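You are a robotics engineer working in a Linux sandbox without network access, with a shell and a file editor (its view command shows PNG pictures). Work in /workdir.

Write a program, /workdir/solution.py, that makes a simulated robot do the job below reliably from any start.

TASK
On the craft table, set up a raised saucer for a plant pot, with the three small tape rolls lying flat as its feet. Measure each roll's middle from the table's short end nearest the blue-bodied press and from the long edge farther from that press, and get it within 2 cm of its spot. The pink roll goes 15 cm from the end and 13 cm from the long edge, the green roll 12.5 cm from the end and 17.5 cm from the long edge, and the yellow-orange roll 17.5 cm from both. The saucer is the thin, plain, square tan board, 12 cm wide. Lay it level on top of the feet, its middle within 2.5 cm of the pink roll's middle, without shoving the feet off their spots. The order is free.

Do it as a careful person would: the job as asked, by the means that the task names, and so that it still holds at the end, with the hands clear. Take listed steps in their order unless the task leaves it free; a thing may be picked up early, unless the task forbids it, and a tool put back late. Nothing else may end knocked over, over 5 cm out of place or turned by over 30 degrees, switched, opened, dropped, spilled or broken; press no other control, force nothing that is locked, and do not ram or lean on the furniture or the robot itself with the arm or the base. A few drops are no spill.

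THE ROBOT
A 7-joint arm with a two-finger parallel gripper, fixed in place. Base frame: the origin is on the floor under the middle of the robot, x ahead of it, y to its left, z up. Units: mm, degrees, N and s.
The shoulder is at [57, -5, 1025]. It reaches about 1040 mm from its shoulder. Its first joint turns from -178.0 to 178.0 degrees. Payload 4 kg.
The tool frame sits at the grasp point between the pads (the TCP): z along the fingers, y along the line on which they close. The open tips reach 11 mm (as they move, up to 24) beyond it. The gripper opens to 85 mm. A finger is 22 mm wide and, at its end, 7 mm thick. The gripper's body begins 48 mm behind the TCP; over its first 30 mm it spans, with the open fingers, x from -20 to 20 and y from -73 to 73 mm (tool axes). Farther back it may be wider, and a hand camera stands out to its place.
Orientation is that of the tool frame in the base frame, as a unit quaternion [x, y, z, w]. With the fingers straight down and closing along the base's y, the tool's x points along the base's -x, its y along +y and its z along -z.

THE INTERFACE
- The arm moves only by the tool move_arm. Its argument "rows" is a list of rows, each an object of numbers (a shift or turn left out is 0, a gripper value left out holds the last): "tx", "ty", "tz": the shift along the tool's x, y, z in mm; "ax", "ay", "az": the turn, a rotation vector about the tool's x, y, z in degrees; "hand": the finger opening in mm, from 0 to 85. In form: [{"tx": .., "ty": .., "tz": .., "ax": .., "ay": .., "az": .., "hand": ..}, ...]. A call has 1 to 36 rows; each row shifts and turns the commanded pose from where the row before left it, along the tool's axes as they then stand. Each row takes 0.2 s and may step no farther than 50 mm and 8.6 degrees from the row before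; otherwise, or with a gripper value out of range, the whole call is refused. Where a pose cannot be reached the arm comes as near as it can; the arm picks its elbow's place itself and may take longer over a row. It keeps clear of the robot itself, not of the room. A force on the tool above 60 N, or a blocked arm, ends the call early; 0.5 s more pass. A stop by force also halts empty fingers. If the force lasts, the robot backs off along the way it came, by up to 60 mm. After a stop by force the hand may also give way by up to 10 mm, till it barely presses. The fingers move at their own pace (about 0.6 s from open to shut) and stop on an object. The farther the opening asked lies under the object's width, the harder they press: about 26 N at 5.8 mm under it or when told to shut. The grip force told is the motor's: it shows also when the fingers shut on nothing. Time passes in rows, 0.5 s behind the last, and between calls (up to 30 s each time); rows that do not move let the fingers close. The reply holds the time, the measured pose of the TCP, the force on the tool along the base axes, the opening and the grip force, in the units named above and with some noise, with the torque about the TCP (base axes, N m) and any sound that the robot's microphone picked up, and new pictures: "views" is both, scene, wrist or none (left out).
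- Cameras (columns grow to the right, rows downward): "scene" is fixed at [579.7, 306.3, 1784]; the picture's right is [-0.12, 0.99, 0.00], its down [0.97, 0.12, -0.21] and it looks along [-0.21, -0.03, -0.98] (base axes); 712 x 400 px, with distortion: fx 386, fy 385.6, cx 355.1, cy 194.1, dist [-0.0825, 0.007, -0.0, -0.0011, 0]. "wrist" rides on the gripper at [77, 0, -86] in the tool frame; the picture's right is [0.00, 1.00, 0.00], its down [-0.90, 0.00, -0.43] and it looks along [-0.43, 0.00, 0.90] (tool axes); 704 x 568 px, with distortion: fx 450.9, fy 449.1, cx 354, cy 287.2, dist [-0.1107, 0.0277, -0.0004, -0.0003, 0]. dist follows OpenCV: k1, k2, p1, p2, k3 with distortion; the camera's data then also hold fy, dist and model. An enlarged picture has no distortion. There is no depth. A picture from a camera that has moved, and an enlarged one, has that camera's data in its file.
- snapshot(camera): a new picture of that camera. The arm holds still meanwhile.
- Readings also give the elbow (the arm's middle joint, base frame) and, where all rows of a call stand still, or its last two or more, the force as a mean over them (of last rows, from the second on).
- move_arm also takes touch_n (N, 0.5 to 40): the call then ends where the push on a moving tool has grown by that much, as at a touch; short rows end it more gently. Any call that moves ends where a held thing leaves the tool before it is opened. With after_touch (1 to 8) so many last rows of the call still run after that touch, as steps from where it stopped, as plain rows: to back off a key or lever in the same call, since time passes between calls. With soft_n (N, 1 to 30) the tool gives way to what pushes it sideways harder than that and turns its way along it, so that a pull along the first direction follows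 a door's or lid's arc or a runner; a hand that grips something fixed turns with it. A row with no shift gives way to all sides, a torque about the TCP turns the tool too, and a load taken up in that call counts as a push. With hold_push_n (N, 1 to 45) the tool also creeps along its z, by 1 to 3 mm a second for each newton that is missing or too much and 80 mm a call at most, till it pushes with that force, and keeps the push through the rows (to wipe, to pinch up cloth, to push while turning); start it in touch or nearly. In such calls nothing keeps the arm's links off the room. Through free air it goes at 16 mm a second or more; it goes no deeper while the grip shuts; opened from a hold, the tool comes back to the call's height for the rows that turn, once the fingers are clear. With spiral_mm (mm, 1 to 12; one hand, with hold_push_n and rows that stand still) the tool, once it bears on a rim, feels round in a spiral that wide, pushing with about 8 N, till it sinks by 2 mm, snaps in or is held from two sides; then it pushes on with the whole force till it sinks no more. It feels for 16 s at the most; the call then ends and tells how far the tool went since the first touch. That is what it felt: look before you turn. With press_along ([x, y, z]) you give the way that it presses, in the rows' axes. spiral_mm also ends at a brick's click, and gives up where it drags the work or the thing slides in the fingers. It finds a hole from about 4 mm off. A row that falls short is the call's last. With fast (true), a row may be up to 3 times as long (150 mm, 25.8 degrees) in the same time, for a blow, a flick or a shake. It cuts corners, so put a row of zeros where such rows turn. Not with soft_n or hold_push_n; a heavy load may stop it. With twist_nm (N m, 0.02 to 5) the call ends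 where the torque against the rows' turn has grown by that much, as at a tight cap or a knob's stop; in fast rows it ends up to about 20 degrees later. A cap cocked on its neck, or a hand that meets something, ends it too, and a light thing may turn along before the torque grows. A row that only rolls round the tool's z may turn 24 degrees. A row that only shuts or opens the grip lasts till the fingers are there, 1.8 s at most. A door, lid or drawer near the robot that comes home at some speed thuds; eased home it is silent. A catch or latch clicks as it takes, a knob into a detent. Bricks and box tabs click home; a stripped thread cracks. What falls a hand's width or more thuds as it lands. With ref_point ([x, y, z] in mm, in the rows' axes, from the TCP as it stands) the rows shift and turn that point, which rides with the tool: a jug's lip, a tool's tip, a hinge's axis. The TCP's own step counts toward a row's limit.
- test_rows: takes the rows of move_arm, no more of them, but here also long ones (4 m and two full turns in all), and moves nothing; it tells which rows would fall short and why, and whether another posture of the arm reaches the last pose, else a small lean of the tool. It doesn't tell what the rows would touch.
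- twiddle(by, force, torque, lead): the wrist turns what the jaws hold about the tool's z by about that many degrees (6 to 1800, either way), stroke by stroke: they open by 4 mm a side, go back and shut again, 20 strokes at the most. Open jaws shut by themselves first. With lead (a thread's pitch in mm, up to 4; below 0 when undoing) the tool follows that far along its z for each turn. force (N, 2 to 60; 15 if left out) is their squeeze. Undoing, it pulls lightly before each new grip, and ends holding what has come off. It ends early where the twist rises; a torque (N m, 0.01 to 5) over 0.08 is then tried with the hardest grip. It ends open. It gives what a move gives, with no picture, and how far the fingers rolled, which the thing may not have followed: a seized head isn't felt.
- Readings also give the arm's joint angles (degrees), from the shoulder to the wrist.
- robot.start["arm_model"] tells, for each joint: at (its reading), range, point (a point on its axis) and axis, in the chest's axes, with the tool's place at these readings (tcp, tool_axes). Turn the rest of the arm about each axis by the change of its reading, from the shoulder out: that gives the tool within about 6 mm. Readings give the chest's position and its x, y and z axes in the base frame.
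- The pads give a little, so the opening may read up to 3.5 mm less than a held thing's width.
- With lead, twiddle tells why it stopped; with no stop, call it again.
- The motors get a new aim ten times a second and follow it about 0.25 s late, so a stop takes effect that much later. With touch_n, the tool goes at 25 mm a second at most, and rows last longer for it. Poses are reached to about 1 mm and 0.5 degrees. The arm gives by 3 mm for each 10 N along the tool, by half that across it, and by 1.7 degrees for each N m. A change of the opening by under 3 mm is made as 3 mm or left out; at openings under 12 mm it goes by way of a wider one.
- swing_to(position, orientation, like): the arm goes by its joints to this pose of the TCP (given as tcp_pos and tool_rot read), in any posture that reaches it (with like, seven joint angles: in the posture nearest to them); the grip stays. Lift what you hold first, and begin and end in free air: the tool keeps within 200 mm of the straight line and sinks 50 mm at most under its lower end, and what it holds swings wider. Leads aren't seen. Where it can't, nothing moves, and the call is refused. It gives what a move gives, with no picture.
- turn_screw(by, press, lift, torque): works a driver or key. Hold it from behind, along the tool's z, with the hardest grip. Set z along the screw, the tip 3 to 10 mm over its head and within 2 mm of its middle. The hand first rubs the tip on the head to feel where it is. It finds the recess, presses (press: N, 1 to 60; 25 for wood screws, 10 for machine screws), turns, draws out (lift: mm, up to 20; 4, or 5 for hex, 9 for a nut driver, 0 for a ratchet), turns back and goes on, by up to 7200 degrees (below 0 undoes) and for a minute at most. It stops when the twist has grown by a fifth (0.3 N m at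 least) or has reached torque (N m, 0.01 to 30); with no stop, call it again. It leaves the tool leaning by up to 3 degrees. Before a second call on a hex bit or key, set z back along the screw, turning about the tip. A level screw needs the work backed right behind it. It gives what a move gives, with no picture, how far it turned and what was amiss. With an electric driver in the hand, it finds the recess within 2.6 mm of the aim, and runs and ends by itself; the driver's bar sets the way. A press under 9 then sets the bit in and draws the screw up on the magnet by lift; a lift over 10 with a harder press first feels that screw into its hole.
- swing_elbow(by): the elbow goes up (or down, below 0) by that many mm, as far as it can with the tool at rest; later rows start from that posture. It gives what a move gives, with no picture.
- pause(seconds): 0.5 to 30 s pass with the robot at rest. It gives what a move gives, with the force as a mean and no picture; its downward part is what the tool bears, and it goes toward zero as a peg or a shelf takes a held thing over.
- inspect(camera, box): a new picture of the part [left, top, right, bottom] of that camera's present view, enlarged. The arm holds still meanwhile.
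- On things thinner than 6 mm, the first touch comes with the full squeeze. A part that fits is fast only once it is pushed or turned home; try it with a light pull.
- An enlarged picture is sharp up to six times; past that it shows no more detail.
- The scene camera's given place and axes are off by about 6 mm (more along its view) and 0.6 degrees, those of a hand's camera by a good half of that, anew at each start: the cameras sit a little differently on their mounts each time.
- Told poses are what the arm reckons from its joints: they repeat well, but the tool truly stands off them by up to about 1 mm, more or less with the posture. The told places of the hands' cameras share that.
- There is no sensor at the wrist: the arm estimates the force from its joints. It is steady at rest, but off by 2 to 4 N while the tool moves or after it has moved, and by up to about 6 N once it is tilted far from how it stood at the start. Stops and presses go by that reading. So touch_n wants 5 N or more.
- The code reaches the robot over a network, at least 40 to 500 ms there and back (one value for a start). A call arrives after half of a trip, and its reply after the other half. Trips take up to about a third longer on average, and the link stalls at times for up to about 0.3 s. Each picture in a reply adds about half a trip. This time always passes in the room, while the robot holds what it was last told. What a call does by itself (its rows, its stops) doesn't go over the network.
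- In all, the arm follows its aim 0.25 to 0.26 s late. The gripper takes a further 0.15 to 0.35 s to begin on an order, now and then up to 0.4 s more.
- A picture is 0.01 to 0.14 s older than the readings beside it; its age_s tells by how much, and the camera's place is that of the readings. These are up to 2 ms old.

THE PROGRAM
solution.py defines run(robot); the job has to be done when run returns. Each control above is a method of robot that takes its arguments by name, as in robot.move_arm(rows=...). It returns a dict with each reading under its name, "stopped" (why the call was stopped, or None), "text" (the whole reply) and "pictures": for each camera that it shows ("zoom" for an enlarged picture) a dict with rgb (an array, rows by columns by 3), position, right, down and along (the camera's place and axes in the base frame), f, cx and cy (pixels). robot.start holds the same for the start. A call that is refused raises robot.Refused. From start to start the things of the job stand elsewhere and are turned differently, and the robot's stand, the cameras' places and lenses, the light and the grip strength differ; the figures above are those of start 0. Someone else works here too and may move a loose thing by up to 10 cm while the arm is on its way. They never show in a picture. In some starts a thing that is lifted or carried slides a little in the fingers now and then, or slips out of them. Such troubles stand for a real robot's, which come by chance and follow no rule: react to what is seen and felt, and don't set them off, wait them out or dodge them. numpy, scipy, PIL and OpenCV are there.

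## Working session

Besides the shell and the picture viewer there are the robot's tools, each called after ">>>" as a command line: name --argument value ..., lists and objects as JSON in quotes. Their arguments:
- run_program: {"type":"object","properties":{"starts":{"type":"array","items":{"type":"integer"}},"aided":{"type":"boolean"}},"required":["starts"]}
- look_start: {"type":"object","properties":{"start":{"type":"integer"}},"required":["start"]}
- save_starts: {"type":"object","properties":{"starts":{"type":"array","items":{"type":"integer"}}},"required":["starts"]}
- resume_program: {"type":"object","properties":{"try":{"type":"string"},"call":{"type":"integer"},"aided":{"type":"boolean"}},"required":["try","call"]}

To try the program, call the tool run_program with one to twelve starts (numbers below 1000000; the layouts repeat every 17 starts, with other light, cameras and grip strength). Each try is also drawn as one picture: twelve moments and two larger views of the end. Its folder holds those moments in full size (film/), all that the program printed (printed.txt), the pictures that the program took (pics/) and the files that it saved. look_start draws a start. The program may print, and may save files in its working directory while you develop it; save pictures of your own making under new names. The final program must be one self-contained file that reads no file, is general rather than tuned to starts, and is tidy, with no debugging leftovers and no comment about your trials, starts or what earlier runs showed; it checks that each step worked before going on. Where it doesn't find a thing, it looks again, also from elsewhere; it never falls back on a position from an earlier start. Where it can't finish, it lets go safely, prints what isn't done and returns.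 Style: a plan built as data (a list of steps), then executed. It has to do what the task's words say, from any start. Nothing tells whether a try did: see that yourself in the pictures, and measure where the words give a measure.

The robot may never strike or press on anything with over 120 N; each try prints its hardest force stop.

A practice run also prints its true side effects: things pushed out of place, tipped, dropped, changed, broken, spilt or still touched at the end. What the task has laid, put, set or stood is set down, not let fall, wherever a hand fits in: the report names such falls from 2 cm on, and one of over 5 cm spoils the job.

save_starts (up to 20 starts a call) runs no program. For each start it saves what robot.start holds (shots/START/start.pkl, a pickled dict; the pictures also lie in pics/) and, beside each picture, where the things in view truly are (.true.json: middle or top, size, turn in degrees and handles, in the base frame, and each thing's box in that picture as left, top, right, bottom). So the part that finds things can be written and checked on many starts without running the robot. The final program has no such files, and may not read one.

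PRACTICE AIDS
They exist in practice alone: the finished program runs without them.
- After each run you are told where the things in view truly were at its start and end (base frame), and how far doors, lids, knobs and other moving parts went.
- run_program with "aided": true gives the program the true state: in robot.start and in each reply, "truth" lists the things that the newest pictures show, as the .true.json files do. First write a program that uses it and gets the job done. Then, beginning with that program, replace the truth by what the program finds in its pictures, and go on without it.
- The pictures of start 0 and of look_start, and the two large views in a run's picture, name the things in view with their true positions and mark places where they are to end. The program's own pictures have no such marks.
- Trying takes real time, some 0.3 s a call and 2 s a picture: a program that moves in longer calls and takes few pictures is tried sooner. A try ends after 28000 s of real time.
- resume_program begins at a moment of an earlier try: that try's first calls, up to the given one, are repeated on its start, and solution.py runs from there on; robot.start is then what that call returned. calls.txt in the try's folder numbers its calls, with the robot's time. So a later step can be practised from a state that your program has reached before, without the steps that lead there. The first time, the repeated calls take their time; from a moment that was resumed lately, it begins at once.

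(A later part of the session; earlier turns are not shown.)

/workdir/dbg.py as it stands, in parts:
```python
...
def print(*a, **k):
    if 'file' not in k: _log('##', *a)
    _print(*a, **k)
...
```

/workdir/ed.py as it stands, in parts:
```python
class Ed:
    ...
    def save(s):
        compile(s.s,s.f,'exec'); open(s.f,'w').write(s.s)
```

```bash
cd /workdir && python3 - <<'E'
import glob,numpy as np
from PIL import Image
fs=sorted(glob.glob('runs/025_start*/film.png'))
tiles=[]
for f in fs:
    im=Image.open(f).convert('RGB'); a=np.array(im).astype(int)
    row=[]
    for x0,x1 in ((0,640),(700,1280)):
        m=(a[600:,x0:x1,1]>200)&(a[600:,x0:x1,0]<70)&(a[600:,x0:x1,2]<70)
        ys,xs=np.nonzero(m)
        if x0==0: box=(xs.min()+x0,ys.min()+600-4,xs.min()+x0+240,ys.min()+600+22)
        else: box=(xs.min()+x0,ys.max()+600-22,xs.min()+x0+200,ys.max()+600+4)
        row.append(im.crop(box).resize(((box[2]-box[0])*3,78),Image.LANCZOS))
    tiles.append(row)
W=Image.new('RGB',(1330,80*len(tiles)))
for i,r in enumerate(tiles): W.paste(r[0],(0,80*i)); W.paste(r[1],(725,80*i))
W.save('/tmp/b.png'); print(fs)
E
```

```text
['runs/025_start4012/film.png', 'runs/025_start4013/film.png', 'runs/025_start4014/film.png', 'runs/025_start4015/film.png', 'runs/025_start4016/film.png', 'runs/025_start4017/film.png', 'runs/025_start4018/film.png', 'runs/025_start4024/film.png', 'runs/025_start4025/film.png', 'runs/025_start4026/film.png', 'runs/025_start4027/film.png', 'runs/025_start4028/film.png']
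```

View /tmp/b.png

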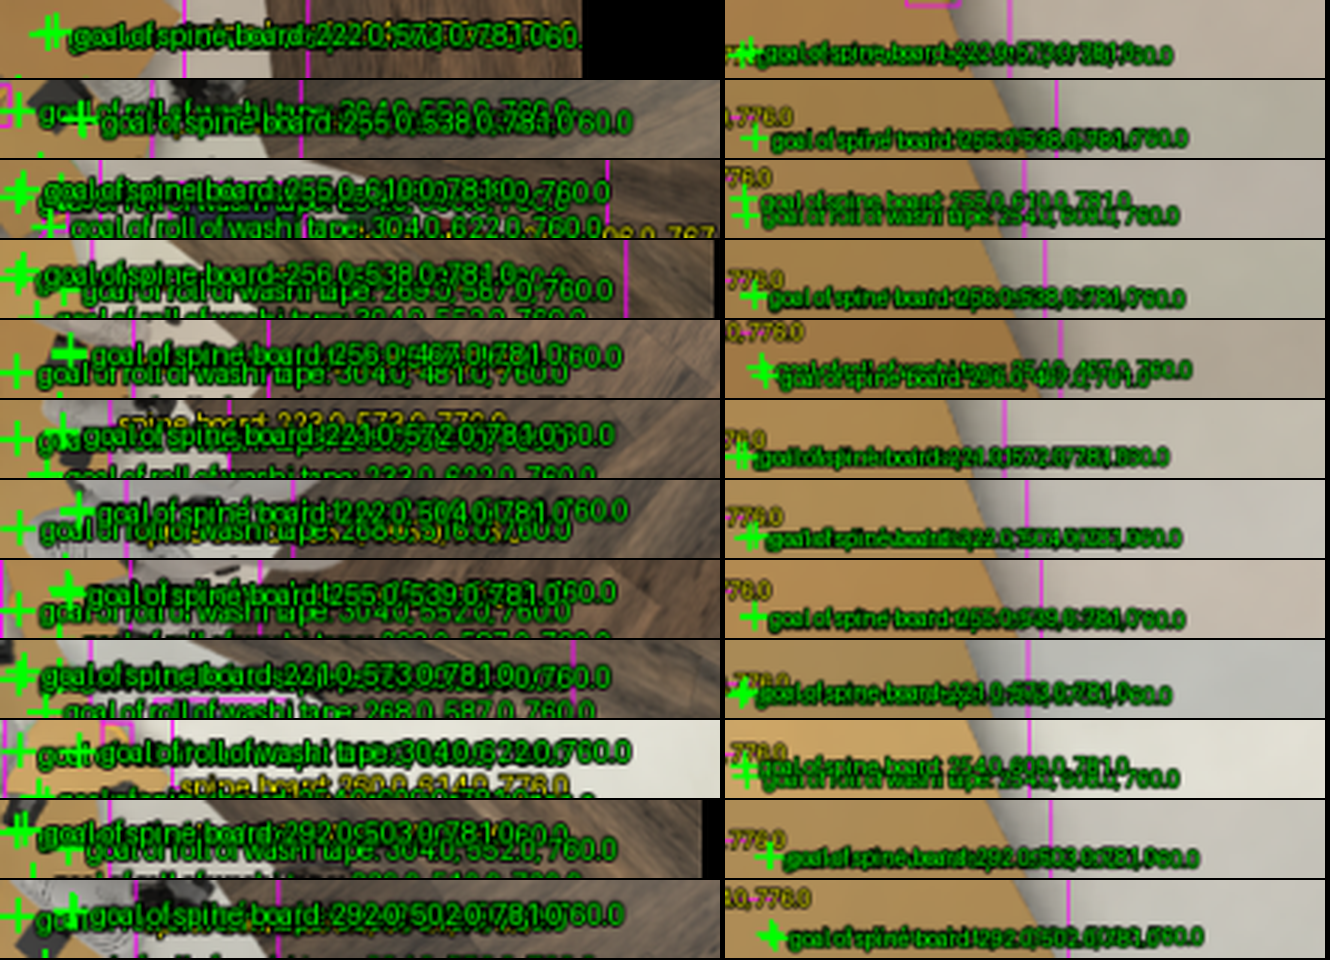

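```bash
cd /workdir && python3 - <<'E'
import glob,numpy as np
from PIL import Image
fs=sorted(glob.glob('runs/022_start*/film.png'))
W=Image.new('RGB',(1330,80*len(fs)))
for i,f in enumerate(fs):
    im=Image.open(f).convert('RGB'); a=np.array(im).astype(int)
    for x0,x1 in ((0,640),(700,1280)):
        m=(a[600:,x0:x1,1]>200)&(a[600:,x0:x1,0]<70)&(a[600:,x0:x1,2]<70)
        ys,xs=np.nonzero(m)
        box=(xs.min()+x0,ys.min()+596,xs.min()+x0+240,ys.min()+622) if x0==0 else (xs.min()+x0,ys.max()+578,xs.min()+x0+200,ys.max()+604)
        W.paste(im.crop(box).resize(((box[2]-box[0])*3,78),Image.LANCZOS),(725*(x0>0),80*i))
W.save('/tmp/b.png')
E
for d in runs/022_start* runs/025_start*; do cmp -s solution.py $d/solution.py || echo DIFF $d; done
echo "tries with a drop:"; grep -l -E 'left the tool|is gone' runs/022_start*/printed.txt runs/025_start*/printed.txt | tr '\n' ' '; echo
grep -h -B1 -E 'left the tool|is gone' runs/022_start*/printed.txt runs/025_start*/printed.txt | grep -v -E 'setback|--' | sort | uniq -c
echo "tries with a moved thing:"; grep -l -E 'no longer|missed' runs/022_start*/printed.txt runs/025_start*/printed.txt | wc -l
grep -n '^import\|^from' solution.py; wc -l solution.py
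```

```text
tries with a drop:
runs/022_start312/printed.txt runs/022_start313/printed.txt runs/022_start319/printed.txt runs/022_start320/printed.txt runs/025_start4014/printed.txt runs/025_start4024/printed.txt 
      2 lay the board on the feet
      2 set the green foot
      5 set the pink foot
tries with a moved thing:
11
9:from collections import Counter, namedtuple
10:from functools import partial
12:import cv2
13:import numpy as np
14:from scipy.optimize import least_squares
15:from scipy.spatial.transform import Rotation
1036 solution.py
```

View /tmp/b.png

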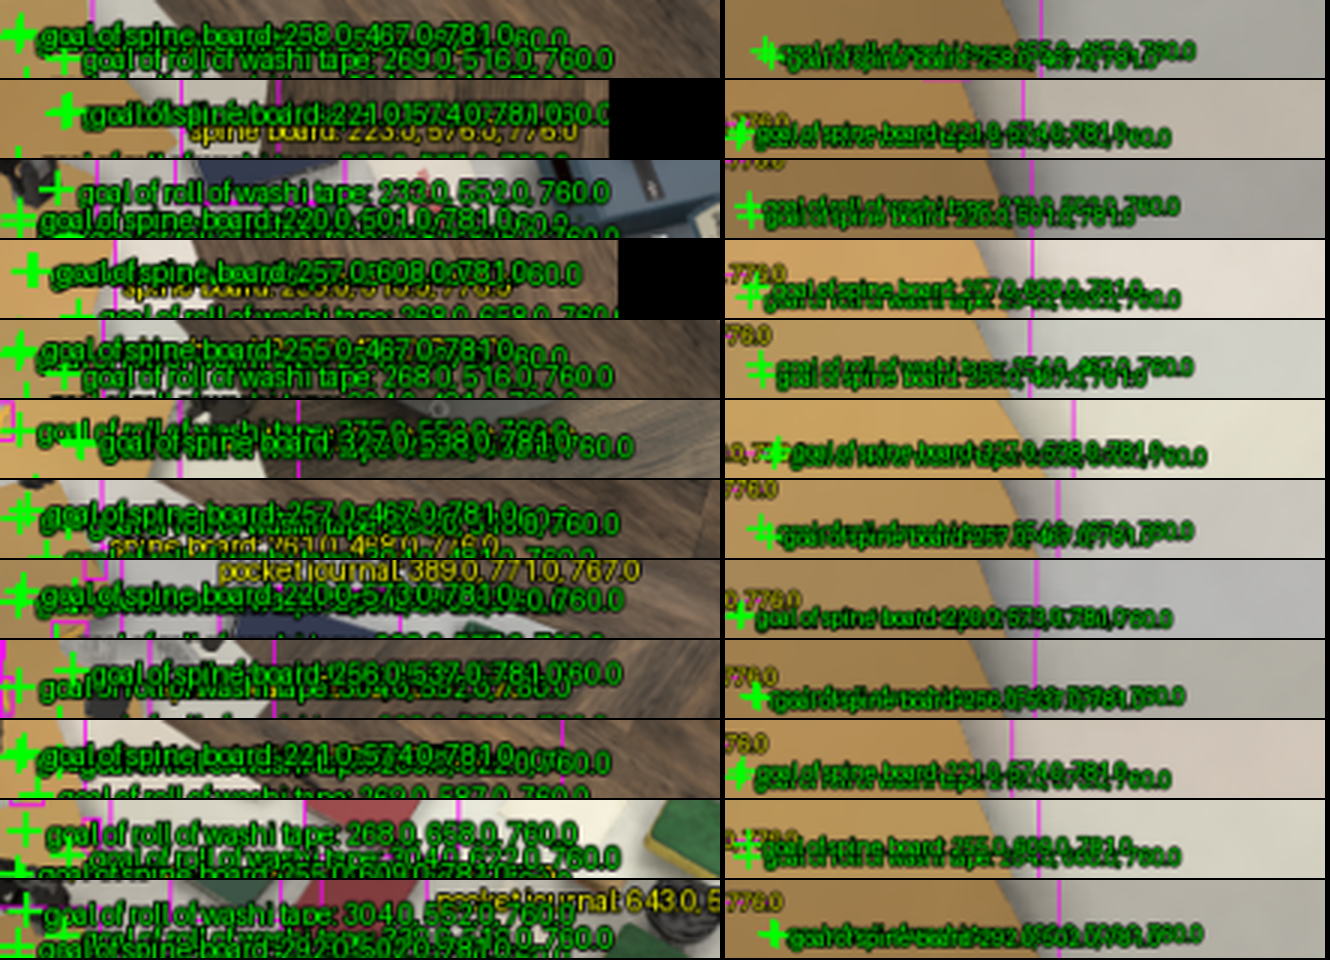

